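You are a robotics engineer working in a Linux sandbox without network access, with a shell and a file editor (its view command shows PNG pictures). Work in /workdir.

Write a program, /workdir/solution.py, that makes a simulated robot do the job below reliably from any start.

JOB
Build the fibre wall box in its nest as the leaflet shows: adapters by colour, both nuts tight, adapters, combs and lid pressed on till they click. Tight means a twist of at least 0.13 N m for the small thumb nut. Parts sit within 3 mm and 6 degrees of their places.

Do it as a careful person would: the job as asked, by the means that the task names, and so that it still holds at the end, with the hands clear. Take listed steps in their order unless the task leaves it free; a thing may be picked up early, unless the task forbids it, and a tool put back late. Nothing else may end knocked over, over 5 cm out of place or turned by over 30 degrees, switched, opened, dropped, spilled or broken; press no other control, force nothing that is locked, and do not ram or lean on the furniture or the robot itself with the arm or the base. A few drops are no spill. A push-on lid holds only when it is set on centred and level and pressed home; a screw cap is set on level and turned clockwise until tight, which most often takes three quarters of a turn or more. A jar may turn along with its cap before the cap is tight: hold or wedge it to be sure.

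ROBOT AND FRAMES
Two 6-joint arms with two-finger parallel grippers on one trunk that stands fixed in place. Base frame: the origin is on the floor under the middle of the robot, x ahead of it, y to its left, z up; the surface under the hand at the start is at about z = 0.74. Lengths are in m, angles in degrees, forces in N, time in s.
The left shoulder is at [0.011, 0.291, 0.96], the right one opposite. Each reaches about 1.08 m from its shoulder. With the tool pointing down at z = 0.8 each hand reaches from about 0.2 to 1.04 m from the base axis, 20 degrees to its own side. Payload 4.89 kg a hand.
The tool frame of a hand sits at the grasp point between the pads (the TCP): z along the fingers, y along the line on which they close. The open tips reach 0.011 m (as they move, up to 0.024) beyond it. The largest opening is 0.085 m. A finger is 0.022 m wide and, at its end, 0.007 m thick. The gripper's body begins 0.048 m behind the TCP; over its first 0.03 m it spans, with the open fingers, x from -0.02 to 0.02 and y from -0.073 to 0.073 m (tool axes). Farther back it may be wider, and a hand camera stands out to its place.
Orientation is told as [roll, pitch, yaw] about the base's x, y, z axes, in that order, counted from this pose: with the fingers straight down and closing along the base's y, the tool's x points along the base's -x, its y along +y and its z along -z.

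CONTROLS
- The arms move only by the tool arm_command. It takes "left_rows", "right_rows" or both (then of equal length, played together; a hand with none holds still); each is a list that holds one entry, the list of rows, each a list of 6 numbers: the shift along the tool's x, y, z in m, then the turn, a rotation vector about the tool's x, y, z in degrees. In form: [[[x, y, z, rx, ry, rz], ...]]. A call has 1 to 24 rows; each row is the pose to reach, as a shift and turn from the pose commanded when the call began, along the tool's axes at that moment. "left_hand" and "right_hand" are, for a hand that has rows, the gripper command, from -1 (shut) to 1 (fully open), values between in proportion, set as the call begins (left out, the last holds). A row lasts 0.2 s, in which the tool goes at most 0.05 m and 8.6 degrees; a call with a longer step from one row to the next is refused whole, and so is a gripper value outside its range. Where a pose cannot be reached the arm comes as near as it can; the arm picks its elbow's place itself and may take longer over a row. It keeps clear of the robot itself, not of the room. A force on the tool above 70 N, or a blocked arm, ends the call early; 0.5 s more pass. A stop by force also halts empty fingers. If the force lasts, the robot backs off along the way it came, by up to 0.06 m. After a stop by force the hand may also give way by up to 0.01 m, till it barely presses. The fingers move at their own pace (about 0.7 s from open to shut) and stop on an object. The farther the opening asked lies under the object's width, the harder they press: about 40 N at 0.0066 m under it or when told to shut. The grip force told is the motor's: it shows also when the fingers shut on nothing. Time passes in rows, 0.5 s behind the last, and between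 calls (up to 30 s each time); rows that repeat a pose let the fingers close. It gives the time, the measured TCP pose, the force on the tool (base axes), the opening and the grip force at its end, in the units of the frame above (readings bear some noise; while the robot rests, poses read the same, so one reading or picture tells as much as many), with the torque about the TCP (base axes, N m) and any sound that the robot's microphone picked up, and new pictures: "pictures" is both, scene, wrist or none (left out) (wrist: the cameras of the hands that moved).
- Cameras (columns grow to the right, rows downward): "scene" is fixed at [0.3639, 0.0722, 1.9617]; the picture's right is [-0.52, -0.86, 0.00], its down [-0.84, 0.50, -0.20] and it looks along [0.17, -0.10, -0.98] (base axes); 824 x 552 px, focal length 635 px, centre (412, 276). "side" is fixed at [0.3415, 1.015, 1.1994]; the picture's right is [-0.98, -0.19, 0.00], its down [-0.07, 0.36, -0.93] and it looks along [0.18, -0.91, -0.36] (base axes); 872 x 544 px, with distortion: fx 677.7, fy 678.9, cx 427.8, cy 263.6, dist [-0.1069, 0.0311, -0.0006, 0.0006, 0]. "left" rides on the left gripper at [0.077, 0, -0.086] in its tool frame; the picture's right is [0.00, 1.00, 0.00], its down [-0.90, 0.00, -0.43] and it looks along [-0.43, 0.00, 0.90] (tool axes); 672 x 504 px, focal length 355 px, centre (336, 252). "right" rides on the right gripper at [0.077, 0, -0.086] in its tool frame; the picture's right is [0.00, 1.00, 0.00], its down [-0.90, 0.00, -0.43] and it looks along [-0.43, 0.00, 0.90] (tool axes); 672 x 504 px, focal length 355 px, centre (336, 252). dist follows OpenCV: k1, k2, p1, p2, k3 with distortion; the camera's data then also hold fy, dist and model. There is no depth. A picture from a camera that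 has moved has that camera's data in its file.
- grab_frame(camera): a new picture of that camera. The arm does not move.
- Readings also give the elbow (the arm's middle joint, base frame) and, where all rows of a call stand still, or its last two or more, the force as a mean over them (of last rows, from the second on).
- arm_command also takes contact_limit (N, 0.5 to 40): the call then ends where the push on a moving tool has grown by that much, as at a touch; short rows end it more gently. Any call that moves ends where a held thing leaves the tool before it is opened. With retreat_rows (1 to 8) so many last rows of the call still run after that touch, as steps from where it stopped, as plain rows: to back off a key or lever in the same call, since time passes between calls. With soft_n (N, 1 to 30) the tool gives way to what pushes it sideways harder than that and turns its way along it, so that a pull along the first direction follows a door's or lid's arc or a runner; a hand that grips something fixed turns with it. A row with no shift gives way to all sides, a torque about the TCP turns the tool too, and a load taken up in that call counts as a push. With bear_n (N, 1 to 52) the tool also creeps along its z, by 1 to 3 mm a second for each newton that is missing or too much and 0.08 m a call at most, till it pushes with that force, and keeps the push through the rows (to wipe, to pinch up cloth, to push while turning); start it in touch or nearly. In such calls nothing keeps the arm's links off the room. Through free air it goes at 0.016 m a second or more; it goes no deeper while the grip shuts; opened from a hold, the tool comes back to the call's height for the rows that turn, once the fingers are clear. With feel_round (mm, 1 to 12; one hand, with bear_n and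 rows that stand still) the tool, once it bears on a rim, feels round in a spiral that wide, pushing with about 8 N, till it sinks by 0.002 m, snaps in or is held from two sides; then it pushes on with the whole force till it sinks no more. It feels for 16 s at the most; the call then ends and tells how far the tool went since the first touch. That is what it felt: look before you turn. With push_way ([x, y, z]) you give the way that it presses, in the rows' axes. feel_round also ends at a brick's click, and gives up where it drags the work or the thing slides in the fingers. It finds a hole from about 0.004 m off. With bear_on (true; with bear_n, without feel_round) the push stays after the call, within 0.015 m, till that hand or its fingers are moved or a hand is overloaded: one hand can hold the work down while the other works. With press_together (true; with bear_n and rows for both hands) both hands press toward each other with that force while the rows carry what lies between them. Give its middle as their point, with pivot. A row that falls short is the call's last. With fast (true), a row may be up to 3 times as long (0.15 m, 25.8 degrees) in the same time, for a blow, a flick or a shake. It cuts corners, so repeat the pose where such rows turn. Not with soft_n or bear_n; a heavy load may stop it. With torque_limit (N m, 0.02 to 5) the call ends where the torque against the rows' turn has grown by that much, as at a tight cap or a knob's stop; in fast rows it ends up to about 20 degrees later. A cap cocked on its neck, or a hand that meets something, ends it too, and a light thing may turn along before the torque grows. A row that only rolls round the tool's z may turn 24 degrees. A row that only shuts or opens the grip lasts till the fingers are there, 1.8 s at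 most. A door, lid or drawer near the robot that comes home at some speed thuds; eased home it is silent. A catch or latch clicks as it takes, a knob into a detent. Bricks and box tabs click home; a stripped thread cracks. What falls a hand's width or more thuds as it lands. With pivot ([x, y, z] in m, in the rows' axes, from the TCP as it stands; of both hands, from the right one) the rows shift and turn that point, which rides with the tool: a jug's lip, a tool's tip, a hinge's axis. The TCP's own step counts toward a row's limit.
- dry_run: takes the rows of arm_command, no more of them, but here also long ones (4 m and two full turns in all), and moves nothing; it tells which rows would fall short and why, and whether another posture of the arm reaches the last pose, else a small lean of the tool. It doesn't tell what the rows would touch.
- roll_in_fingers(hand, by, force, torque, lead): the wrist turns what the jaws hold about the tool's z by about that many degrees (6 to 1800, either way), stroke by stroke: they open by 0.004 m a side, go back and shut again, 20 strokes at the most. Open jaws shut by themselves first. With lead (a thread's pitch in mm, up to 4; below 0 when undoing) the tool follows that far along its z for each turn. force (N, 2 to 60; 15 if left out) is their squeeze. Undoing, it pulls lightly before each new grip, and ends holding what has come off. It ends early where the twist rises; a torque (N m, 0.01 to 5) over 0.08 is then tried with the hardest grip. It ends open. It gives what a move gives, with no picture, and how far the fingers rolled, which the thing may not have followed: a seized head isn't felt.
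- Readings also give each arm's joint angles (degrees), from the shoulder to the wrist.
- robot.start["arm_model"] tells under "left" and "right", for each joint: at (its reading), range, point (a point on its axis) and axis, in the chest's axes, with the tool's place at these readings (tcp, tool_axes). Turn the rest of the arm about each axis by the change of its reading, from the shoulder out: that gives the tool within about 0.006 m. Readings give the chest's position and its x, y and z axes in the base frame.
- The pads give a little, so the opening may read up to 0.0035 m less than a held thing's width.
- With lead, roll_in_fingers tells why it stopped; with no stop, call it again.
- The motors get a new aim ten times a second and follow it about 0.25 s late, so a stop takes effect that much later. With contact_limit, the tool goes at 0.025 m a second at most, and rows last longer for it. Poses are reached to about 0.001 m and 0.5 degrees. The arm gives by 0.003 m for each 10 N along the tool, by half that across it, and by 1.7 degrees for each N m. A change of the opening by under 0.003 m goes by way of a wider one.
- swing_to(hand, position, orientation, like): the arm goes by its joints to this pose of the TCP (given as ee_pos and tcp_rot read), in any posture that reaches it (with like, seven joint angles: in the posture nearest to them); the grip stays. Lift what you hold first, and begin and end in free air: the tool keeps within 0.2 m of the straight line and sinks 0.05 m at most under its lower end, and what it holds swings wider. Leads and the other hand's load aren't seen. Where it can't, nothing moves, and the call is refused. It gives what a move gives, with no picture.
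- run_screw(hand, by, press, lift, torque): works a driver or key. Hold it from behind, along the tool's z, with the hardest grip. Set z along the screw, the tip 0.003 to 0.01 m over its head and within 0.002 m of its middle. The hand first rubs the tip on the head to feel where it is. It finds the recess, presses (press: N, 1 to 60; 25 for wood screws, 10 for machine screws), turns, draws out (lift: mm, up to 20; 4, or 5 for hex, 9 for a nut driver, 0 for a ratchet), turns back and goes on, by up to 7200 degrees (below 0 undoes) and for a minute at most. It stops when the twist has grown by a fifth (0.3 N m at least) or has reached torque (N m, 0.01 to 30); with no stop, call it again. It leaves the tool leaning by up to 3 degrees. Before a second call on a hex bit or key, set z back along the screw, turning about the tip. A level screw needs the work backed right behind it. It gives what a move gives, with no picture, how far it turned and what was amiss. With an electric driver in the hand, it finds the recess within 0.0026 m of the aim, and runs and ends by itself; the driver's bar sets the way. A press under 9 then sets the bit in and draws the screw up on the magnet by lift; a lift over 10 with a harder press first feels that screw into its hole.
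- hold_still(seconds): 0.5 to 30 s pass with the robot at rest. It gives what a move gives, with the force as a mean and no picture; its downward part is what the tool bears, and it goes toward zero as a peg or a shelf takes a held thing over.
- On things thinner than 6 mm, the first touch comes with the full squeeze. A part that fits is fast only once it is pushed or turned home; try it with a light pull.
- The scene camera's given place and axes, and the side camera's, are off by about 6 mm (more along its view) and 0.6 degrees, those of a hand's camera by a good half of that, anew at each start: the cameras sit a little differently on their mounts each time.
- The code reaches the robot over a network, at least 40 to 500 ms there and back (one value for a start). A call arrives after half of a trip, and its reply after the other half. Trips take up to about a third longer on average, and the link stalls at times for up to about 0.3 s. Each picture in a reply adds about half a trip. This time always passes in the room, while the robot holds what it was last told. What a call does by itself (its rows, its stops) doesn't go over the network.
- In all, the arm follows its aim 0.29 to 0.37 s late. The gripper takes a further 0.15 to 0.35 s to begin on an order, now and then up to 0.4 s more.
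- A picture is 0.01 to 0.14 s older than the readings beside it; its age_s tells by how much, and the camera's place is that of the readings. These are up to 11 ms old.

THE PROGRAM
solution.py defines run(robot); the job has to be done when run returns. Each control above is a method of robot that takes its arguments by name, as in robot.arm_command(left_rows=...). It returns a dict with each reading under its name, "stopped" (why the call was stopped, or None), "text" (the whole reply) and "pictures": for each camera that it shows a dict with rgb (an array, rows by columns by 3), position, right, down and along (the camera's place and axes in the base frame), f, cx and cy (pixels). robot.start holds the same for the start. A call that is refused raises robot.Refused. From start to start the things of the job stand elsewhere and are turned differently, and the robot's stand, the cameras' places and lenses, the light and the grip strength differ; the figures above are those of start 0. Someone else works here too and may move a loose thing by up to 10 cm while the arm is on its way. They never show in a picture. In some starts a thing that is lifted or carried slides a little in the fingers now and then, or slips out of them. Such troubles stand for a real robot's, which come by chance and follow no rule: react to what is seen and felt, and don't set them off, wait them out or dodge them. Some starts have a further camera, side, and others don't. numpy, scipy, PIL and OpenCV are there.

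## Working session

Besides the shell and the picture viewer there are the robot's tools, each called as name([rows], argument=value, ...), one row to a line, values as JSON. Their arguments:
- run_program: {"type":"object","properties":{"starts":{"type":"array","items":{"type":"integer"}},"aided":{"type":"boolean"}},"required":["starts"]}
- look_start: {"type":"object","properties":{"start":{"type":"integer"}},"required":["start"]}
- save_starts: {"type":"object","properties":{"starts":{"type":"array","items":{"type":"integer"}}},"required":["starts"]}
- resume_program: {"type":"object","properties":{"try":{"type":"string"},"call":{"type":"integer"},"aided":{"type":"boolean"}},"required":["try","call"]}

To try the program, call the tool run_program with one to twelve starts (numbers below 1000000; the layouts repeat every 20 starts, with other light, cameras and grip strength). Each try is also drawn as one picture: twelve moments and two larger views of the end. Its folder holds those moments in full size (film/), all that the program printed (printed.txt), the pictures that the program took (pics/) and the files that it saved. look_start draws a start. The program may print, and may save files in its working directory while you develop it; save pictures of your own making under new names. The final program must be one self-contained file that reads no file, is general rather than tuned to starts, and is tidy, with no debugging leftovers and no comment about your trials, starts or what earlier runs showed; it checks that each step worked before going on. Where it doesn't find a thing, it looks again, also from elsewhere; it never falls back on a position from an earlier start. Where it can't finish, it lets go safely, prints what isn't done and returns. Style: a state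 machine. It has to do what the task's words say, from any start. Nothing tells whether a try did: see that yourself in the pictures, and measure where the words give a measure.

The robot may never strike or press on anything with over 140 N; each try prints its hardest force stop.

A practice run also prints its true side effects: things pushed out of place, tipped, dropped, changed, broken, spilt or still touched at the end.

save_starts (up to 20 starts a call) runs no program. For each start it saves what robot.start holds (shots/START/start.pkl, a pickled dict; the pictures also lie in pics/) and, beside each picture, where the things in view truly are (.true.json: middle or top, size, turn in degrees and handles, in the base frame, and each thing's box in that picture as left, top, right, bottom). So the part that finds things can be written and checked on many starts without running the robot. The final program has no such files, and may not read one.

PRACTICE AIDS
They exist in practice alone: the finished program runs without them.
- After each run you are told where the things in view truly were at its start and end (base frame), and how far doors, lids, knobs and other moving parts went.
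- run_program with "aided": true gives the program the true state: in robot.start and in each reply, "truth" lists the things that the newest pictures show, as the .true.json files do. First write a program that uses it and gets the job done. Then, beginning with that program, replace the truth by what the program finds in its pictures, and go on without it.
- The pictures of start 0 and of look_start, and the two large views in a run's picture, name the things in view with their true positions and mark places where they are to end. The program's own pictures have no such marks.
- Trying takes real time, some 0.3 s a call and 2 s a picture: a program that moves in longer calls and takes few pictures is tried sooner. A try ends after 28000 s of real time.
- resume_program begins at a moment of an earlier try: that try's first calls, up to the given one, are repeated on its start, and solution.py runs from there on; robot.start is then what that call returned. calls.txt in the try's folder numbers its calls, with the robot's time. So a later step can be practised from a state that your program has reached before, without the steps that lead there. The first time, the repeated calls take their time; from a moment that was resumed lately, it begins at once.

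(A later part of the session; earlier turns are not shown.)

```bash
cd /workdir && ls && wc -l src/*.py && cat mk.sh
```

```text
an.py
ba0.py
boxP.pkl
boxP2.pkl
colstat.py
crops.py
dev.py
dev.txt
ex
fit2.py
fit3.py
fitmodel.py
lib.py
mk.sh
ortho.py
pics
reach.py
runs
sh.py
shots
show.sh
solution.py
src
start0
t1.py
t10.py
t11.py
t12.py
t13.py
t14.py
t15.py
t2.py
t3.py
t4.py
t5.py
t6.py
t7.py
t8.py
t9.py
tri.py
v
  310 src/a_geom.py
  129 src/b_model.py
  184 src/c2_find.py
  134 src/c_vision.py
  187 src/d_arm.py
  251 src/e_plan.py
  367 src/f_job.py
   58 src/z_dev.py
 1620 total
#!/bin/bash
# usage: mk.sh [dev files]   (appended after the program)
cd /workdir && cat src/a_geom.py src/b_model.py src/c_vision.py src/c2_find.py src/d_arm.py src/e_plan.py src/f_job.py "$@" > solution.py && python3 -c "import solution"
```

```bash
cd /workdir && cat src/a_geom.py src/b_model.py
```

```text
from dataclasses import dataclass
from enum import Enum, auto
from functools import cache
from operator import itemgetter

import cv2
import numpy as np
from scipy import ndimage
from scipy.spatial.transform import Rotation


# ---------------------------------------------------------------- geometry

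def turn(degrees):
    """Rotation matrix of a rotation vector given in degrees."""
    return Rotation.from_rotvec(np.asarray(degrees, float), degrees=True).as_matrix()


def wrap(angle, period=360.0):
    return (angle + period / 2) % period - period / 2


def grown(mask, radius):
    disc = cv2.getStructuringElement(cv2.MORPH_ELLIPSE, (2 * radius + 1,) * 2)
    return cv2.dilate(mask.astype(np.uint8), disc) > 0


class Pose:
    """A rigid placement: position in mm and a rotation matrix."""

    def __init__(self, p=(0, 0, 0), r=None):
        self.p = np.array(p, float)
        self.r = np.eye(3) if r is None else np.array(r, float)

    @staticmethod
    def flat(x, y, z, yaw=0.0):
        return Pose((x, y, z), turn((0, 0, yaw)))

    def __matmul__(self, other):
        return Pose(self.p + self.r @ other.p, self.r @ other.r)

    def __call__(self, points):
        return np.asarray(points, float) @ self.r.T + self.p

    def inv(self):
        return Pose(-self.r.T @ self.p, self.r.T)

    def shifted(self, dx=0.0, dy=0.0, dz=0.0):
        return Pose(self.p + (dx, dy, dz), self.r)

    def nudged(self, step):
        """Shifted by step[:3] and turned about its own origin by step[3:], in parent axes."""
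        return Pose(self.p + step[:3], turn(step[3:]) @ self.r)

    def angle_to(self, other):
        return float(np.degrees(Rotation.from_matrix(self.r.T @ other.r).magnitude()))

    @property
    def yaw(self):
        """Heading of the y axis, counted from the parent's y axis."""
        return float(np.degrees(np.arctan2(-self.r[0, 1], self.r[1, 1])))

    @property
    def tilt(self):
        return float(np.degrees(np.arccos(min(1.0, abs(self.r[2, 2])))))


def block(x, y, size_x, size_y, z0, z1):
    return (x - size_x / 2, y - size_y / 2, z0, x + size_x / 2, y + size_y / 2, z1)


def frame(x, y, size_x, size_y, wall, z0, z1):
    """Four walls with the given outer size."""
    return ([block(x + s * (size_x - wall) / 2, y, wall, size_y, z0, z1) for s in (-1, 1)]
            + [block(x, y + s * (size_y - wall) / 2, size_x, wall, z0, z1) for s in (-1, 1)])


class Shape:
    """A solid of axis-parallel blocks and upright cylinders (x, y, radius, z0, z1).

    Rings (x, y, radius, z) and lines (start, end) are further edges on its surface.
    """

    def __init__(self, blocks=(), cylinders=(), rings=(), lines=(), spacing=1.5):
        self.blocks = np.array(blocks, float).reshape(-1, 6)
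        self.cylinders = np.array(cylinders, float).reshape(-1, 5)
        self.spacing = spacing
        points, tangents = [np.zeros((0, 3))], [np.zeros((0, 3))]

        def add_line(start, end):
            length = np.linalg.norm(end - start)
            count = int(length / max(spacing, np.sqrt(length * spacing / 25)))
            if count:
                share = (np.arange(count) + 0.75) / (count + 0.5)
                points.append(start + share[:, None] * (end - start))
                tangents.append(np.tile((end - start) / length, (count, 1)))

        def add_ring(x, y, radius, z):
            a = np.linspace(0, 2 * np.pi, max(16, int(2 * np.pi * radius / spacing)), endpoint=False)
            points.append(np.stack([x + radius * np.cos(a), y + radius * np.sin(a), 0 * a + z], 1))
            tangents.append(np.stack([-np.sin(a), np.cos(a), 0 * a], 1))

        for b in self.blocks:
            for axis in range(3):
                for pick in ((0, 0), (0, 3), (3, 0), (3, 3)):
                    start = b[:3].copy()
                    for other, side in zip(((axis + 1) % 3, (axis + 2) % 3), pick):
                        start[other] = b[other + side]
                    end = start.copy()
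                    end[axis] = b[axis + 3]
                    add_line(start, end)
        for x, y, radius, z0, z1 in self.cylinders:
            add_ring(x, y, radius, z0)
            add_ring(x, y, radius, z1)
        p, t = np.vstack(points), np.vstack(tangents)
        u = np.cross(t, np.where(abs(t[:, 2:]) > 0.5, [1.0, 0, 0], [0, 0, 1.0]))
        v = np.cross(t, u)
        filled = sum(self.contains(p + 0.1 * (a * u + b * v)).astype(int)
                     for a in (-1, 1) for b in (-1, 1))
        points, tangents = [p[filled == 1]], [t[filled == 1]]
        for ring in rings:
            add_ring(*ring)
        for start, end in lines:
            add_line(np.array(start, float), np.array(end, float))
        self.points, self.tangents = np.vstack(points), np.vstack(tangents)
        self.hulls = self.convex_pieces()
        corners = np.vstack(self.hulls)
        self.low, self.high = corners.min(0), corners.max(0)

    def convex_pieces(self):
        """Corner points of each convex piece."""
        pieces = [np.array([[b[i], b[j], b[k]] for i in (0, 3) for j in (1, 4) for k in (2, 5)])
                  for b in self.blocks]
        a = np.linspace(0, 2 * np.pi, 24, endpoint=False)
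        for x, y, radius, z0, z1 in self.cylinders:
            pieces.append(np.vstack([np.stack([x + radius * np.cos(a), y + radius * np.sin(a),
                                               0 * a + z], 1) for z in (z0, z1)]))
        return pieces

    def contains(self, p):
        q, c = p[:, None], self.cylinders
        in_block = ((q > self.blocks[:, :3]) & (q < self.blocks[:, 3:])).all(2).any(1)
        in_cylinder = ((np.hypot(q[..., 0] - c[:, 0], q[..., 1] - c[:, 1]) < c[:, 2])
                       & (q[..., 2] > c[:, 3]) & (q[..., 2] < c[:, 4])).any(1)
        return in_block | in_cylinder

    def hides(self, p, eye, grow=-0.05):
        """Which of the points p lie behind this solid, seen from eye."""
        d = p - eye
        d[abs(d) < 1e-9] = 1e-9
        hidden = np.zeros(len(p), bool)
        for b in self.blocks:
            t0, t1 = (b[:3] - grow - eye) / d, (b[3:] + grow - eye) / d
            enter, leave = np.minimum(t0, t1).max(1), np.maximum(t0, t1).min(1)
            hidden |= (enter < leave) & (enter < 1) & (leave > 0)
        for x, y, radius, z0, z1 in self.cylinders:
            e = eye[:2] - (x, y)
            a, b = (d[:, :2] ** 2).sum(1), d[:, :2] @ e
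            root = np.sqrt(np.maximum(b * b - a * (e @ e - (radius + grow) ** 2), 0))
            t0, t1 = (z0 - grow - eye[2]) / d[:, 2], (z1 + grow - eye[2]) / d[:, 2]
            enter = np.maximum((-b - root) / a, np.minimum(t0, t1))
            leave = np.minimum((-b + root) / a, np.maximum(t0, t1))
            hidden |= (enter < leave) & (enter < 1) & (leave > 0)
        return hidden

    def edges(self, eye):
        """Points and directions of the edges that can be seen from eye."""
        points, tangents = [self.points], [self.tangents]
        for x, y, radius, z0, z1 in self.cylinders:
            z = np.arange(z0 + 1, z1 - 0.9, self.spacing)
            away = eye[:2] - (x, y)
            spread = np.arccos(min(1.0, radius / max(np.hypot(*away), 1e-6)))
            for a in np.arctan2(away[1], away[0]) + np.array([-spread, spread]):
                points.append(np.stack([0 * z + x + radius * np.cos(a),
                                        0 * z + y + radius * np.sin(a), z], 1))
                tangents.append(np.tile([0.0, 0, 1], (len(z), 1)))
        p, t = np.vstack(points), np.vstack(tangents)
        seen = ~self.hides(p, eye)
        return p[seen], t[seen]


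# ---------------------------------------------------------------- the hand and its pictures

DOWN = np.diag([-1.0, 1.0, -1.0])
OPENINGS = (0.0, 9.0, 17.0, 29.4, 42.3, 55.2, 68.6, 85.2)
GRIP_COMMANDS = (-1.0, -0.8, -0.6, -0.3, 0.0, 0.3, 0.6, 1.0)
TIP_REACH = (24.0, 24.2, 24.2, 23.6, 22.0, 19.9, 16.7, 10.8)


def tip_reach(opening):
    """How far the finger tips stand beyond the TCP at this opening."""
    return float(np.interp(opening, OPENINGS, TIP_REACH))


def hand_shape(opening):
    """What of the gripper stands in its own camera's view, in the tool frame."""
    tip, half = tip_reach(opening), opening / 2
    blocks = [block(0, 0, 36, 76, -80, -49)]
    for s in (-1, 1):
        blocks += [block(0, s * (half + 3.75), 22, 7.5, tip - 38, tip),
                   block(0, s * (half + 7), 15, 12, tip - 42, tip - 12),
                   block(0, s * (half + 6), 22, 17, tip - 55, tip - 38)]
        for share in np.linspace(0, 1, 5):
            blocks += [block(0, s * np.interp(share, (0, 1), (half + 17, 44 + 0.4 * half)), 25, 14,
                             -70, np.interp(share, (0, 1), (tip - 39, -38))),
                       block(0, s * np.interp(share, (0, 1), (half + 6, 13)), 36, 13,
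                             -70, np.interp(share, (0, 1), (tip - 48, -55)))]
    return Shape(blocks, spacing=1000)


class View:
    """A picture with its camera. A hand's picture also knows the tool and its mount error."""

    def __init__(self, picture, mount_error=None, opening=0.0, tool=None):
        self.rgb = np.ascontiguousarray(picture["rgb"])
        self.image = cv2.GaussianBlur(self.rgb.astype(np.float32), (0, 0), 0.6)
        axes = np.stack([picture["right"], picture["down"], picture["along"]], 1)
        self.told = Pose(np.asarray(picture["position"]) * 1000, Rotation.from_matrix(axes).as_matrix())
        self.focal = np.array([picture["f"], picture.get("fy", picture["f"])], float)
        self.centre = np.array([picture["cx"], picture["cy"]], float) - 0.5
        self.dist = np.array(picture["dist"], float) if "dist" in picture else None
        self.mount_error = mount_error
        self.opening = opening
        self.hand = None if mount_error is None else hand_shape(opening)
        self.tool = tool

    @property
    def camera(self):
        return self.told if self.mount_error is None else self.told @ Pose().nudged(self.mount_error)

    def project(self, points):
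        c = self.camera.inv()(points)
        xy = c[..., :2] / np.maximum(c[..., 2:], 1.0)
        if self.dist is not None:
            r2 = np.minimum((xy ** 2).sum(-1, keepdims=True), 1.5)
            xy = xy * (1 + self.dist[0] * r2 + self.dist[1] * r2 ** 2)
        return xy * self.focal + self.centre

    def on_plane(self, pixels, z):
        """The points at height z that these pixels show."""
        xy = seen = (np.asarray(pixels, float) - self.centre) / self.focal
        if self.dist is not None:
            for _ in range(5):
                r2 = (xy ** 2).sum(-1, keepdims=True)
                xy = seen / (1 + self.dist[0] * r2 + self.dist[1] * r2 ** 2)
        camera = self.camera
        ray = np.concatenate([xy, np.ones_like(xy[..., :1])], -1) @ camera.r.T
        return camera.p + ray * ((z - camera.p[2]) / np.minimum(ray[..., 2:], -1e-3))

    def shows(self, points, margin=4):
        """Which points are inside the picture and not behind the hand."""
        uv = self.project(points)
        size = np.array(self.rgb.shape[1::-1])
        inside = ((uv > margin) & (uv < size - 1 - margin)).all(1)
        if self.hand is not None:
            to_tool = self.tool.inv()
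            inside &= ~self.hand.hides(to_tool(points), to_tool(self.camera.p), grow=0.9)
        return inside

    def cover(self, shape, pose):
        """Mask of the pixels that the shape covers."""
        mask = np.zeros(self.rgb.shape[:2], np.uint8)
        for hull in shape.hulls:
            corners = np.clip(self.project(pose(hull)), -20000, 20000)
            cv2.fillConvexPoly(mask, cv2.convexHull(np.int32(np.round(corners * 8))), 1, shift=3)
        return mask > 0

    def clear(self):
        """Mask of the pixels that the hand leaves free."""
        return ~grown(self.cover(self.hand, self.tool), 4)

    def colours(self, pixels):
        uv = np.asarray(pixels, np.float32)
        flat = uv.reshape(len(uv), -1, 2)
        found = cv2.remap(self.image, flat[..., 0], flat[..., 1], cv2.INTER_LINEAR,
                          borderMode=cv2.BORDER_REPLICATE)
        return found.reshape(uv.shape[:-1] + (3,))

    def outline(self, shape, pose, others=()):
        """The shape's edges in sight: points in its own frame, pixels and pixel normals."""
        eye = self.camera.p
        p, t = shape.edges(pose.inv()(eye))
        world = pose(p)
        keep = self.shows(world)
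        for other, place in others:
            back = place.inv()
            keep &= ~other.hides(back(world), back(eye), grow=0.3)
        uv = self.project(world)
        along = self.project(pose(p + t)) - uv
        length = np.linalg.norm(along, axis=1)
        keep &= length > 0.35 * self.focal[0] / np.linalg.norm(world - eye, axis=1)
        along = along[keep] / length[keep, None]
        return p[keep], uv[keep], along[:, ::-1] * (1, -1)

    def find_edges(self, uv, normals, reach):
        """Offset to the nearest strong edge along each normal, and that edge's contrast."""
        steps = np.arange(-reach - 1, reach + 1.01, 0.5)
        across = normals[:, ::-1] * (1, -1)
        pixels = uv[:, None] + steps[:, None] * normals[:, None]
        profile = sum(self.colours(pixels + s * across[:, None]) for s in (-1, 0, 1)) / 3
        slope = np.linalg.norm(profile[:, 2:] - profile[:, :-2], axis=2)
        before, here, after = slope[:, :-2], slope[:, 1:-1], slope[:, 2:]
        at = steps[2:-2]
        merit = np.where((here >= before) & (here > after), np.sqrt(here), 0)
        merit = merit * np.exp(-0.8 * (at / reach) ** 2)
        rows, best = np.arange(len(uv)), merit.argmax(1)
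        a, b, c = before[rows, best], here[rows, best], after[rows, best]
        offset = at[best] + 0.25 * np.clip((a - c) / np.minimum(a - 2 * b + c, -1e-6), -1, 1)
        level = profile[rows, best + 2].mean(1)
        return offset, np.where(merit[rows, best] > 0, b / (level + 40), 0)


# ---------------------------------------------------------------- the box and its parts

NOMINAL_BENCH_Z = 740.0
THREAD_PITCH = 0.8
CORNERS = [(sx, sy) for sx in (-1, 1) for sy in (-1, 1)]
NEST_MARKS = np.array([(85.9 * sx, 110.9 * sy, 14.0) for sx, sy in CORNERS])


def box_shape():
    """The nest with the empty box: origin on the bench, slots towards -x, studs towards +y."""
    blocks = [block(0, 0, 205.7, 255.7, 0, 5.6), block(0, 0, 169.9, 219.8, 5.6, 10),
              block(83.45, 0, 3, 210, 10, 23.3), block(-50, -48, 15.8, 96, 10, 15.8)]
    blocks += [block(0, s * 108.4, 160, 3, 10, 23.3) for s in (-1, 1)]
    blocks += [block(-83.45, (a + b) / 2, 3, b - a, 10, 23.3)
               for a, b in ((-105, 34), (50, 68), (84, 105))]
    for sx, sy in CORNERS:
        blocks += [block(sx * 91.1, sy * 108.05, 11.5, 27.5, 5.6, 15.6),
                   block(sx * 83.1, sy * 116.05, 27.5, 11.5, 5.6, 15.6)]
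    cylinders = []
    for y in (-72, 72):
        cylinders += [(36, y, 5, 10, 24.7), (36, y, 3, 10, 45)]
    for y in (30, 88):
        cylinders += [(-50, y, 5.9, 10, 16), (-50, y, 2.5, 10, 33.6)]
    return Shape(blocks, cylinders)


BOX = box_shape()
BOX_FITTINGS = Shape([block(sx * 77, sy * 101.5, 10, 10, 10, 33) for sx, sy in CORNERS]
                     + [block(-50, -24 * i, 11, 10, 16, 25) for i in range(5)]
                     + frame(36, 0, 24.6, 84.6, 1.5, 10, 13.3),
                     [(36, y, 3, 45, 50) for y in (-72, 72)])



@dataclass(frozen=True, eq=False)
class Kind:
    """A sort of part. Its origin is under its middle, and it is gripped along its own y axis."""
    name: str
    shape: Shape
    paint: str
    tip_height: float
    round: bool = False
    knob: float = 0.0
    flange: float = 0.0

    @property
    def size(self):
        return self.shape.high - self.shape.low

    @property
    def viewing_height(self):
        """From how far above its grip the hand's camera has it well in view."""
        return max(50.0, 0.5 * self.size.max())

    @property
    def free_axes(self):
        """The shifts and turns in which it can be seen to move on a level surface."""
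        return np.eye(6)[[0, 1] if self.round else [0, 1, 5]]

    def may_cover(self, area, cut_off):
        """Whether a patch of this area can hold such a part. Small parts must be in full view."""
        own = self.size[0] * self.size[1]
        return (0.35 * own < area < 6 * own and not cut_off) if own < 1000 else 0.55 * own < area < 4 * own


ADAPTER_SHAPE = Shape([block(0, 0, 12.4, 27.4, 0, 9.3), block(0, 0, 21.9, 2.9, 0, 9.3)], spacing=0.8)
GROMMET = Kind("grommet", Shape([block(0, s * 4.4, 22, 4.15, 0, 14) for s in (-1, 1)]
                                + [block(0, 0, 15, 10, 0, 14)], spacing=0.8), "grey", 3.0)
BLUE_ADAPTER = Kind("blue adapter", ADAPTER_SHAPE, "blue", 1.5, flange=3.0)
GREEN_ADAPTER = Kind("green adapter", ADAPTER_SHAPE, "green", 1.5, flange=3.0)
BAR = Kind("clamp bar", Shape([block(0, 0, 73.8, 15.6, 0, 7.9)],
                              rings=[(s * 29, 0, 3.3, 7.9) for s in (-1, 1)]), "grey", 1.5)
NUT = Kind("thumb nut", Shape(cylinders=[(0, 0, 8.75, 1.8, 10.8), (0, 0, 7, 0, 12)],
                              rings=[(0, 0, 3.2, 12)], spacing=0.8), "yellow", 3.5, True)
SPLITTER = Kind("splitter", Shape([block(0, 0, 79.6, 19.7, 0, 13)]), "grey", 5.0)
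SPOOL = Kind("spool", Shape(cylinders=[(0, 0, 21.95, 0, 1.8), (0, 0, 21.95, 12, 13.7),
                                       (0, 0, 18, 0, 13.7)], rings=[(0, 0, 5.4, 13.7)]),
             "yellow", 1.2, True)
CASSETTE = Kind("cassette", Shape([block(0, 0, 170.2, 56, 0, 2.6)] + frame(0, 0, 170.2, 56, 1.9, 0, 8.7),
                                  rings=[(s * 72, 0, 3.5, 2.6) for s in (-1, 1)]), "grey", 1.5)
COMB = Kind("comb", Shape([block(0, 0, 29.8, 23.7, 0, 6.8)]
                          + [block(4.66 * i, 0, 1.85, 23.7, 0, 10.8) for i in range(-3, 4)],
                          spacing=1.2), "orange", 3.5)
COVER = Kind("cassette cover", Shape([block(0, 0, 170.2, 55.8, 0, 8.6)],
                                     rings=[(s * 72, 0, 3.5, 8.6) for s in (-1, 1)]), "grey", 1.5)
LID = Kind("lid", Shape([block(0, 0, 169.7, 220, 0, 30.1)], [(0, 0, 13.9, 30, 47)]), "grey", 32.0,
           knob=27.8)
KINDS = (GROMMET, BLUE_ADAPTER, GREEN_ADAPTER, BAR, NUT, SPLITTER, SPOOL, CASSETTE, COMB, COVER, LID)


@dataclass(eq=False)
class Part:
    kind: Kind
    pose: Pose
    seen_from: float = 0.0

    def covers(self, other):
        """Whether the other part's middle lies on this one's ground."""
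        return bool((abs(self.pose.inv()(other.pose.p)[:2]) < self.kind.size[:2] / 2 + 2).all())


@dataclass(frozen=True)
class Step:
    """One part of the leaflet and its seat in the box.

    Its guides begin at entry above the seat, and from standoff on it must be pressed or screwed.
    """
    name: str
    kind: Kind
    seat: Pose
    entry: float
    standoff: float = 0.0
    click_force: float = 0.0


STEPS = (
    [Step(f"grommet {i + 1}", GROMMET, Pose.flat(-83.5, y, 10, 90), 14) for i, y in enumerate((42, 76))]
    + [Step(f"{kind.name} {i % 2 + 1}", kind, Pose.flat(-50, -12 - 24 * i, 16, 90), 10, 1.5, 24)
       for i, kind in enumerate((BLUE_ADAPTER, BLUE_ADAPTER, GREEN_ADAPTER, GREEN_ADAPTER))]
    + [Step("clamp bar", BAR, Pose.flat(-50, 59, 16, 90), 19)]
    + [Step(f"thumb nut {i + 1}", NUT, Pose.flat(-50, y, 24, 0), 11, 5) for i, y in enumerate((30, 88))]
    + [Step("splitter", SPLITTER, Pose.flat(36, 0, 10.2, 90), 7)]
    + [Step(f"spool {i + 1}", SPOOL, Pose.flat(36, y, 10, 90), 40) for i, y in enumerate((72, -72))]
    + [Step("cassette", CASSETTE, Pose.flat(36, 0, 25.2, 90), 25)]
    + [Step(f"comb {i + 1}", COMB, Pose.flat(36, y, 28.2, 0), 6, 1.0, 24) for i, y in enumerate((28, -28))]
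    + [Step("cassette cover", COVER, Pose.flat(36, 0, 34.1, 90), 16),
       Step("lid", LID, Pose.flat(0, 0, 23.8, 0), 28, 2.0, 50)])
```

```bash
cd /workdir && cat src/c_vision.py src/c2_find.py
```

```text
# ---------------------------------------------------------------- seeing

FLAT_AXES = np.eye(6)[[0, 1, 5]]
MOUNT_SPREAD = np.array([4, 4, 6, 0.5, 0.5, 0.5])


def pixel_jacobian(view, pose, points, axes, with_mount):
    """Pixel motion of the points for each free axis of the pose and of the camera's mount."""
    h = 0.02
    world = pose(points)
    base = view.project(world)
    columns = [view.project(pose.nudged(h * axis)(points)) - base for axis in axes]
    for i in range(6 if with_mount else 0):
        view.mount_error[i] += h
        columns.append(view.project(world) - base)
        view.mount_error[i] -= h
    return np.stack(columns, -1) / h


def robust_step(jacobian, misses, weights, scale, stiffness, pull):
    """Least squares that gives little weight to misses much larger than scale."""
    step = np.zeros(jacobian.shape[1])
    for _ in range(5):
        w = weights / (1 + ((misses - jacobian @ step) / scale) ** 2)
        step = np.linalg.solve(jacobian.T @ (jacobian * w[:, None]) + np.diag(stiffness),
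                               jacobian.T @ (w * misses) + stiffness * pull)
    return step


def fit_edges(views, shape, pose, axes, reaches, others=(), with_mount=False):
    """Moves the pose along the axes until the shape's edges lie on the pictures' edges.

    Returns the pose and the share of the edge points that have a picture's edge under them.
    """
    support = 0.0
    for reach in reaches:
        jacobian, misses, contrast = [], [], []
        for view in views:
            points, uv, normals = view.outline(shape, pose, others)
            if len(points) >= 8:
                found = view.find_edges(uv, normals, reach)
                motion = pixel_jacobian(view, pose, points, axes, with_mount)
                jacobian.append(np.einsum("nck,nc->nk", motion, normals))
                misses.append(found[0])
                contrast.append(found[1])
        if not jacobian:
            return pose, 0.0
        jacobian, misses, contrast = map(np.concatenate, (jacobian, misses, contrast))
        count = jacobian.shape[1]
        step = robust_step(jacobian, misses, np.clip((contrast - 0.025) / 0.1, 0, 1),
                           max(reach / 3, 0.6), np.full(count, 0.2), np.zeros(count))
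        pose = pose.nudged(step[:len(axes)] @ axes)
        if with_mount:
            views[0].mount_error += step[len(axes):]
        support = float(np.mean((contrast > 0.05) & (abs(misses - jacobian @ step) < 1.0)))
    return pose, support


def grain(view):
    """Strength and direction of the edge at each pixel, whichever of its sides is the brighter."""
    log = np.log(view.image + 20)
    gx, gy = [cv2.Sobel(log, cv2.CV_32F, dx, 1 - dx) / 8 for dx in (1, 0)]
    field = np.stack([(gx * gx - gy * gy).sum(2), 2 * (gx * gy).sum(2)], -1)
    return field / (np.linalg.norm(field, axis=2, keepdims=True) + 0.004)


def has_slid(before, after, shape, held):
    """Whether a part in the fingers shows elsewhere in the second picture than in the first."""
    mask = grown(before.cover(shape, before.tool @ held), 2) & before.clear()
    pattern, later = grain(before)[mask], grain(after)
    likeness, shift = max((np.sum(pattern * np.roll(later, rows, 0)[mask]), rows) for rows in range(-24, 25))
    return abs(shift) > 1 or likeness < 0.25 * np.sum(pattern ** 2)


def orange_spots(view, z):
    """Middle pixel and bench position of each orange patch of a nest corner's size."""
    red, green, blue = np.moveaxis(view.image + 4, 2, 0)
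    mask = ((red > 1.3 * green) & (red > 1.7 * blue) & (red > 40)).astype(np.uint8)
    mask = cv2.morphologyEx(mask, cv2.MORPH_CLOSE, np.ones((3, 3)))
    _, _, stats, middles = cv2.connectedComponentsWithStats(mask)
    spots = []
    for area, middle in zip(stats[1:, 4], middles[1:]):
        here, right, below = view.on_plane(middle + np.array([(0, 0), (1, 0), (0, 1)]), z)
        if 150 < area * np.linalg.norm(np.cross(right - here, below - here)) < 1400:
            spots.append((middle, here))
    return spots


def find_nest(views):
    """Rough pose of the nest from its orange corners, or None. Its slots may be on either side."""
    z = NOMINAL_BENCH_Z
    spots = np.array([at for view in views for _, at in orange_spots(view, z + 14)]).reshape(-1, 3)
    best, best_cost = None, 42.0
    for a in spots:
        for b in spots:
            d = b - a
            if abs(np.hypot(d[0], d[1]) - 2 * np.hypot(*NEST_MARKS[0, :2])) > 20:
                continue
            for mark in NEST_MARKS[2:]:
                yaw = np.degrees(np.arctan2(d[1], d[0]) - np.arctan2(mark[1], mark[0]))
                pose = Pose.flat(*(a + b)[:2] / 2, z, wrap(yaw, 180))
                gaps = np.linalg.norm(pose(NEST_MARKS)[:, None] - spots, axis=2).min(1)
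                cost = np.minimum(gaps, 25).sum()
                if cost < best_cost:
                    best, best_cost = pose, cost
    return best


def calibrate(views, box):
    """Fits one hand camera's mount error together with the box's pose. Returns pose, support."""
    mount_error = views[0].mount_error
    spots = [orange_spots(view, box.p[2] + 14) for view in views]
    margin = np.array([(dx, dy, 0) for dx in (-15, 15) for dy in (-15, 15)])
    for _ in range(4):
        jacobian, misses = [np.zeros((0, 9))], [np.zeros(0)]
        for view, seen in zip(views, spots):
            for mark in NEST_MARKS:
                near = [uv for uv, at in seen if np.linalg.norm(at - box(mark)) < 25]
                if len(near) == 1 and view.shows(box(mark + margin)).all():
                    jacobian.append(pixel_jacobian(view, box, mark[None], FLAT_AXES, True)[0])
                    misses.append(near[0] - view.project(box(mark)))
        misses = np.concatenate(misses)
        step = robust_step(np.vstack(jacobian), misses, np.ones(len(misses)), 8.0,
                           np.r_[[0.01] * 3, 6 / MOUNT_SPREAD ** 2], np.r_[[0] * 3, -mount_error])
        box = box.nudged(step[:3] @ FLAT_AXES)
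        mount_error += step[3:]
    ways = [fit_edges(views, BOX, way, FLAT_AXES, (3,), [(BOX_FITTINGS, way)])[1]
            for way in (box, box @ Pose.flat(0, 0, 0, 180))]
    box = box @ Pose.flat(0, 0, 0, 180 * int(np.argmax(ways)))
    box, _ = fit_edges(views, BOX, box, FLAT_AXES, (7, 5, 4, 3), [(BOX_FITTINGS, box)], True)
    return fit_edges(views, BOX, box, np.eye(6)[[0, 1, 2, 5]], (3, 2, 2, 1.5, 1.5, 1.5),
                     [(BOX_FITTINGS, box)], True)


# ---------------------------------------------------------------- finding the parts

def tones(view):
    """Log brightness, log blue over red and log blue over green of every pixel."""
    log = np.log(view.image + 6)
    return np.stack([log.mean(2), log[..., 2] - log[..., 0], log[..., 2] - log[..., 1]], -1)


def bench_tone(views):
    """The bench's blue as this camera renders it."""
    pixels = np.vstack([tones(view)[view.clear()][::7] for view in views])
    tone = np.median(pixels[(pixels[:, 1] > 0.38) & (pixels[:, 2] > 0.12)], 0)
    return np.median(pixels[(abs(pixels[:, 1:] - tone[1:]) < (0.15, 0.08)).all(1)], 0)


def paints(relative):
    """Masks of the colours that occur, from tones relative to the bench's."""
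    light, over_red, over_green = np.moveaxis(relative, -1, 0)
    redness = over_green - over_red
    warm = (over_red < -0.8) | ((over_green < -0.45) & (redness > 0.2))
    green = (over_green < -0.3) & (redness < -0.1)
    blue = (over_green > 0.13) & (over_red > 0.05)
    grey = ~warm & ~green & ((over_red + 1.5 * over_green < -0.4) | (light < -0.9))
    return {"bench": ~(warm | green | blue | grey), "blue": blue, "green": green, "grey": grey,
            "yellow": warm & (redness < 0.66), "orange": warm & (redness > 0.6)}


class Chart:
    """A picture laid out on a level plane, one cell to the mm, rows along x."""

    def __init__(self, view, tone, z):
        self.view, self.z, self.eye = view, z, view.camera.p
        radius = 1.6 * (self.eye[2] - z)
        ground = view.on_plane(np.argwhere(view.clear()[::8, ::8])[:, ::-1] * 8, z)[:, :2]
        ground = ground[np.linalg.norm(ground - self.eye[:2], axis=1) < radius]
        self.corner = np.floor(ground.min(0)) - 10
        x, y = np.indices(np.int32(np.ptp(ground, axis=0) + 20)) + self.corner[:, None, None]
        uv = view.project(np.stack([x, y, 0 * x + z], -1)).astype(np.float32)
        relative = cv2.remap(tones(view) - np.float32(tone), uv, None, cv2.INTER_LINEAR)
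        self.seen = cv2.remap(np.uint8(view.clear()), uv, None, cv2.INTER_NEAREST) > 0
        self.seen &= np.hypot(x - self.eye[0], y - self.eye[1]) < radius
        self.light = relative[..., 0]
        self.paints = paints(relative)
        self.taken = np.zeros_like(self.seen)

    def shadow(self, shape, pose, corner=None, size=None, cell=1):
        """The cells that the shape covers, on the whole chart or on a patch of it."""
        corner = self.corner if corner is None else corner
        mask = np.zeros(size or self.seen.shape, np.uint8)
        for hull in shape.hulls:
            ray = pose(hull) - self.eye
            flat = self.eye + ray * (self.z - self.eye[2]) / np.minimum(ray[:, 2:], -10)
            cells = (flat[:, 1::-1] - corner[::-1]) / cell
            cv2.fillConvexPoly(mask, cv2.convexHull(np.int32(np.round(cells * 8))), 1, shift=3)
        return mask > 0

    def take(self, shape, pose):
        self.taken |= grown(self.shadow(shape, pose), 2)

    def lacks(self, part):
        """Whether bare bench shows where this part's top should be."""
        shape, raised = part.kind.shape, part.pose.shifted(dz=0.6 * part.kind.size[2])
        place = ~grown(~(self.shadow(shape, part.pose) & self.shadow(shape, raised)), 3)
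        bare = np.sum(place & self.seen & self.paints["bench"])
        return bare > min(max(0.3 * place.sum(), 10), 900)

    def match(self, kind, cells):
        """The best place for this kind around some cells of its paint: score and pose."""
        cell = int(np.clip(kind.size[1] / 25, 1, 4))
        half = int((0.6 * np.hypot(*kind.size[:2]) + 1.3 * kind.size[2] + 8) / cell)
        margin = half * cell
        low, high = cells.min(0) - margin, cells.max(0) + margin + 1
        middle = self.corner + np.round(cells.mean(0))
        rows, columns = np.ix_(*[np.arange(a, b, cell) for a, b in zip(low, high)])
        inside_chart = (rows >= 0) & (rows < len(self.seen)) & (columns >= 0) & (columns < len(self.seen.T))
        window = (rows % len(self.seen), columns % len(self.seen.T))
        known = np.float32(inside_chart & self.seen[window] & ~self.taken[window])
        painted, bare = [known * (2 * np.float32(self.paints[paint][window]) - 1)
                         for paint in (kind.paint, "bench")]
        bare += 0.7 * (inside_chart & self.taken[window])

        def best_at(yaw):
            body = self.shadow(kind.shape, Pose.flat(*middle, self.z, yaw), middle - margin,
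                               (2 * half + 1,) * 2, cell)
            core, ring = ~grown(~body, 1), grown(body, 4) & ~grown(body, 2 if cell == 1 else 1)
            score = sum(cv2.matchTemplate(signed, np.float32(weights), cv2.TM_CCORR) for signed, weights in
                        ((painted, 0.35 * core / core.sum() + 0.15 * body / body.sum()),
                         (bare, 0.5 * ring / ring.sum())))
            at = np.array(np.unravel_index(score.argmax(), score.shape))
            return float(score.max()), Pose.flat(*(self.corner + low + margin + at * cell), self.z, yaw)

        if kind.round:
            return best_at(0)
        best = max(map(best_at, range(0, 180, 15)), key=itemgetter(0))
        for step in (7, 3.5, 1.5) if best[0] > 0.35 else ():
            best = max(best, best_at(best[1].yaw - step), best_at(best[1].yaw + step), key=itemgetter(0))
        return best

    def shade_fits(self, kind, pose):
        """Tells the grey parts of like size apart by their brightness."""
        light = self.light[self.shadow(kind.shape, pose) & self.seen]
        if kind in (CASSETTE, COVER):
            return (np.percentile(light, 40) > 0.2) == (kind is CASSETTE)
        if kind in (SPLITTER, BAR):
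            label, ends = [np.median(self.view.colours(self.view.project(pose(
                [(s * x, y, kind.size[2]) for s in (-1, 1) for x in places for y in (-4, 0, 4)]))))
                for places in ((4, 10, 16, 21), (33, 35))]
            return (label > 1.5 * ends and np.percentile(light, 25) < 0) == (kind is SPLITTER)
        return kind is not GROMMET or np.median(light) < -0.1

    def find_parts(self):
        """The parts that lie on the chart's plane outside the taken cells."""
        parts = []
        by_the_edge = grown(~self.seen, 4)
        for paint in ("grey", "yellow", "orange", "blue", "green"):
            mask = self.paints[paint] & self.seen & ~self.taken
            _, labels, stats, _ = cv2.connectedComponentsWithStats(np.uint8(~grown(~grown(mask, 1), 2)))
            for label in 1 + np.argsort(-stats[1:, 4]):
                left, top, width, height, _ = stats[label]
                cells = np.argwhere(labels[top:top + height, left:left + width] == label) + (top, left)
                cut_off = by_the_edge[tuple(cells.T)].any()
                while True:
                    cells = cells[~self.taken[tuple(cells.T)]]
                    found = [(*self.match(kind, cells), kind) for kind in KINDS
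                             if kind.paint == paint and kind.may_cover(len(cells), cut_off)]
                    found = [f for f in found if f[0] > 0.68 and self.shade_fits(f[2], f[1])]
                    if not found:
                        break
                    _, pose, kind = max(found, key=itemgetter(0))
                    parts.append(Part(kind, pose, np.linalg.norm(pose.p - self.eye)))
                    self.take(kind.shape, pose)
        return parts


class Leaflet:
    """The leaflet's tent: origin in the middle of its front foot, leaning back along x."""

    def __init__(self, pose, width):
        self.pose, self.half_width = pose, width / 2 + 6
        self.hulls = [np.array([(x, s * self.half_width, z) for s in (-1, 1)
                                for x, z in ((-2, 0), (148, 262), (300, 0))])]

    def heights(self, x, y):
        local = self.pose.inv()(np.stack([x, y, 0 * x], -1))
        return np.where(abs(local[..., 1]) < self.half_width, np.clip(1.8 * (local[..., 0] + 3), 0, 270), 0)


class Bench:
    """The bench top as the survey shows it, with the wall on its right and the leaflet on it."""

    CORNER, CELL, CELLS = np.array([150.0, -800.0]), 4, (300, 400)

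    def __init__(self, charts, nest):
        x, y = np.indices(self.CELLS) * self.CELL + self.CORNER[:, None, None]
        blue = np.zeros(self.CELLS, bool)
        for chart in charts:
            blue |= ndimage.map_coordinates(chart.paints["bench"] & chart.seen,
                                            [x - chart.corner[0], y - chart.corner[1]], order=0)
        labels, _ = ndimage.label(ndimage.binary_opening(blue))
        top = labels == 1 + np.bincount(labels.ravel())[1:].argmax()
        self.top = ndimage.binary_fill_holes(top)
        beside = top.any(1) & (abs(x[:, 0] - nest.p[0]) < 200)
        self.wall_y = float(np.median(np.where(top, y, np.inf).min(1)[beside]))
        self.leaflet = self.find_leaflet(y[0], np.where(top, x, 0).max(0), nest)

    def find_leaflet(self, y, end_x, nest):
        """Its foot is the straight line on which the blue ends behind the nest."""
        behind = (end_x > nest.p[0] + 100) & (end_x < nest.p[0] + 330) & (abs(y - nest.p[1]) < 400)
        lines = [(np.sum(behind & (abs(end_x + y * slope - level) < 3)), slope, level)
                 for slope in np.arange(-0.25, 0.25, 0.01) for level in nest.p[0] + np.arange(100, 330, 2)]
        count, slope, level = max(lines)
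        if count < 30:
            return None
        foot = level - y * slope
        runs, _ = ndimage.label(~self.holds(np.stack([foot + 12, y], 1)))
        span = y[runs == np.bincount(runs[behind & (abs(end_x - foot) < 3)]).argmax()]
        return Leaflet(Pose.flat(level - span.mean() * slope, span.mean(), nest.p[2],
                                 np.degrees(np.arctan(slope))), np.ptp(span) + self.CELL)

    def holds(self, points):
        """Which of these points are over the bench top."""
        return ndimage.map_coordinates(self.top, ((points[:, :2] - self.CORNER) / self.CELL).T, order=0)
```

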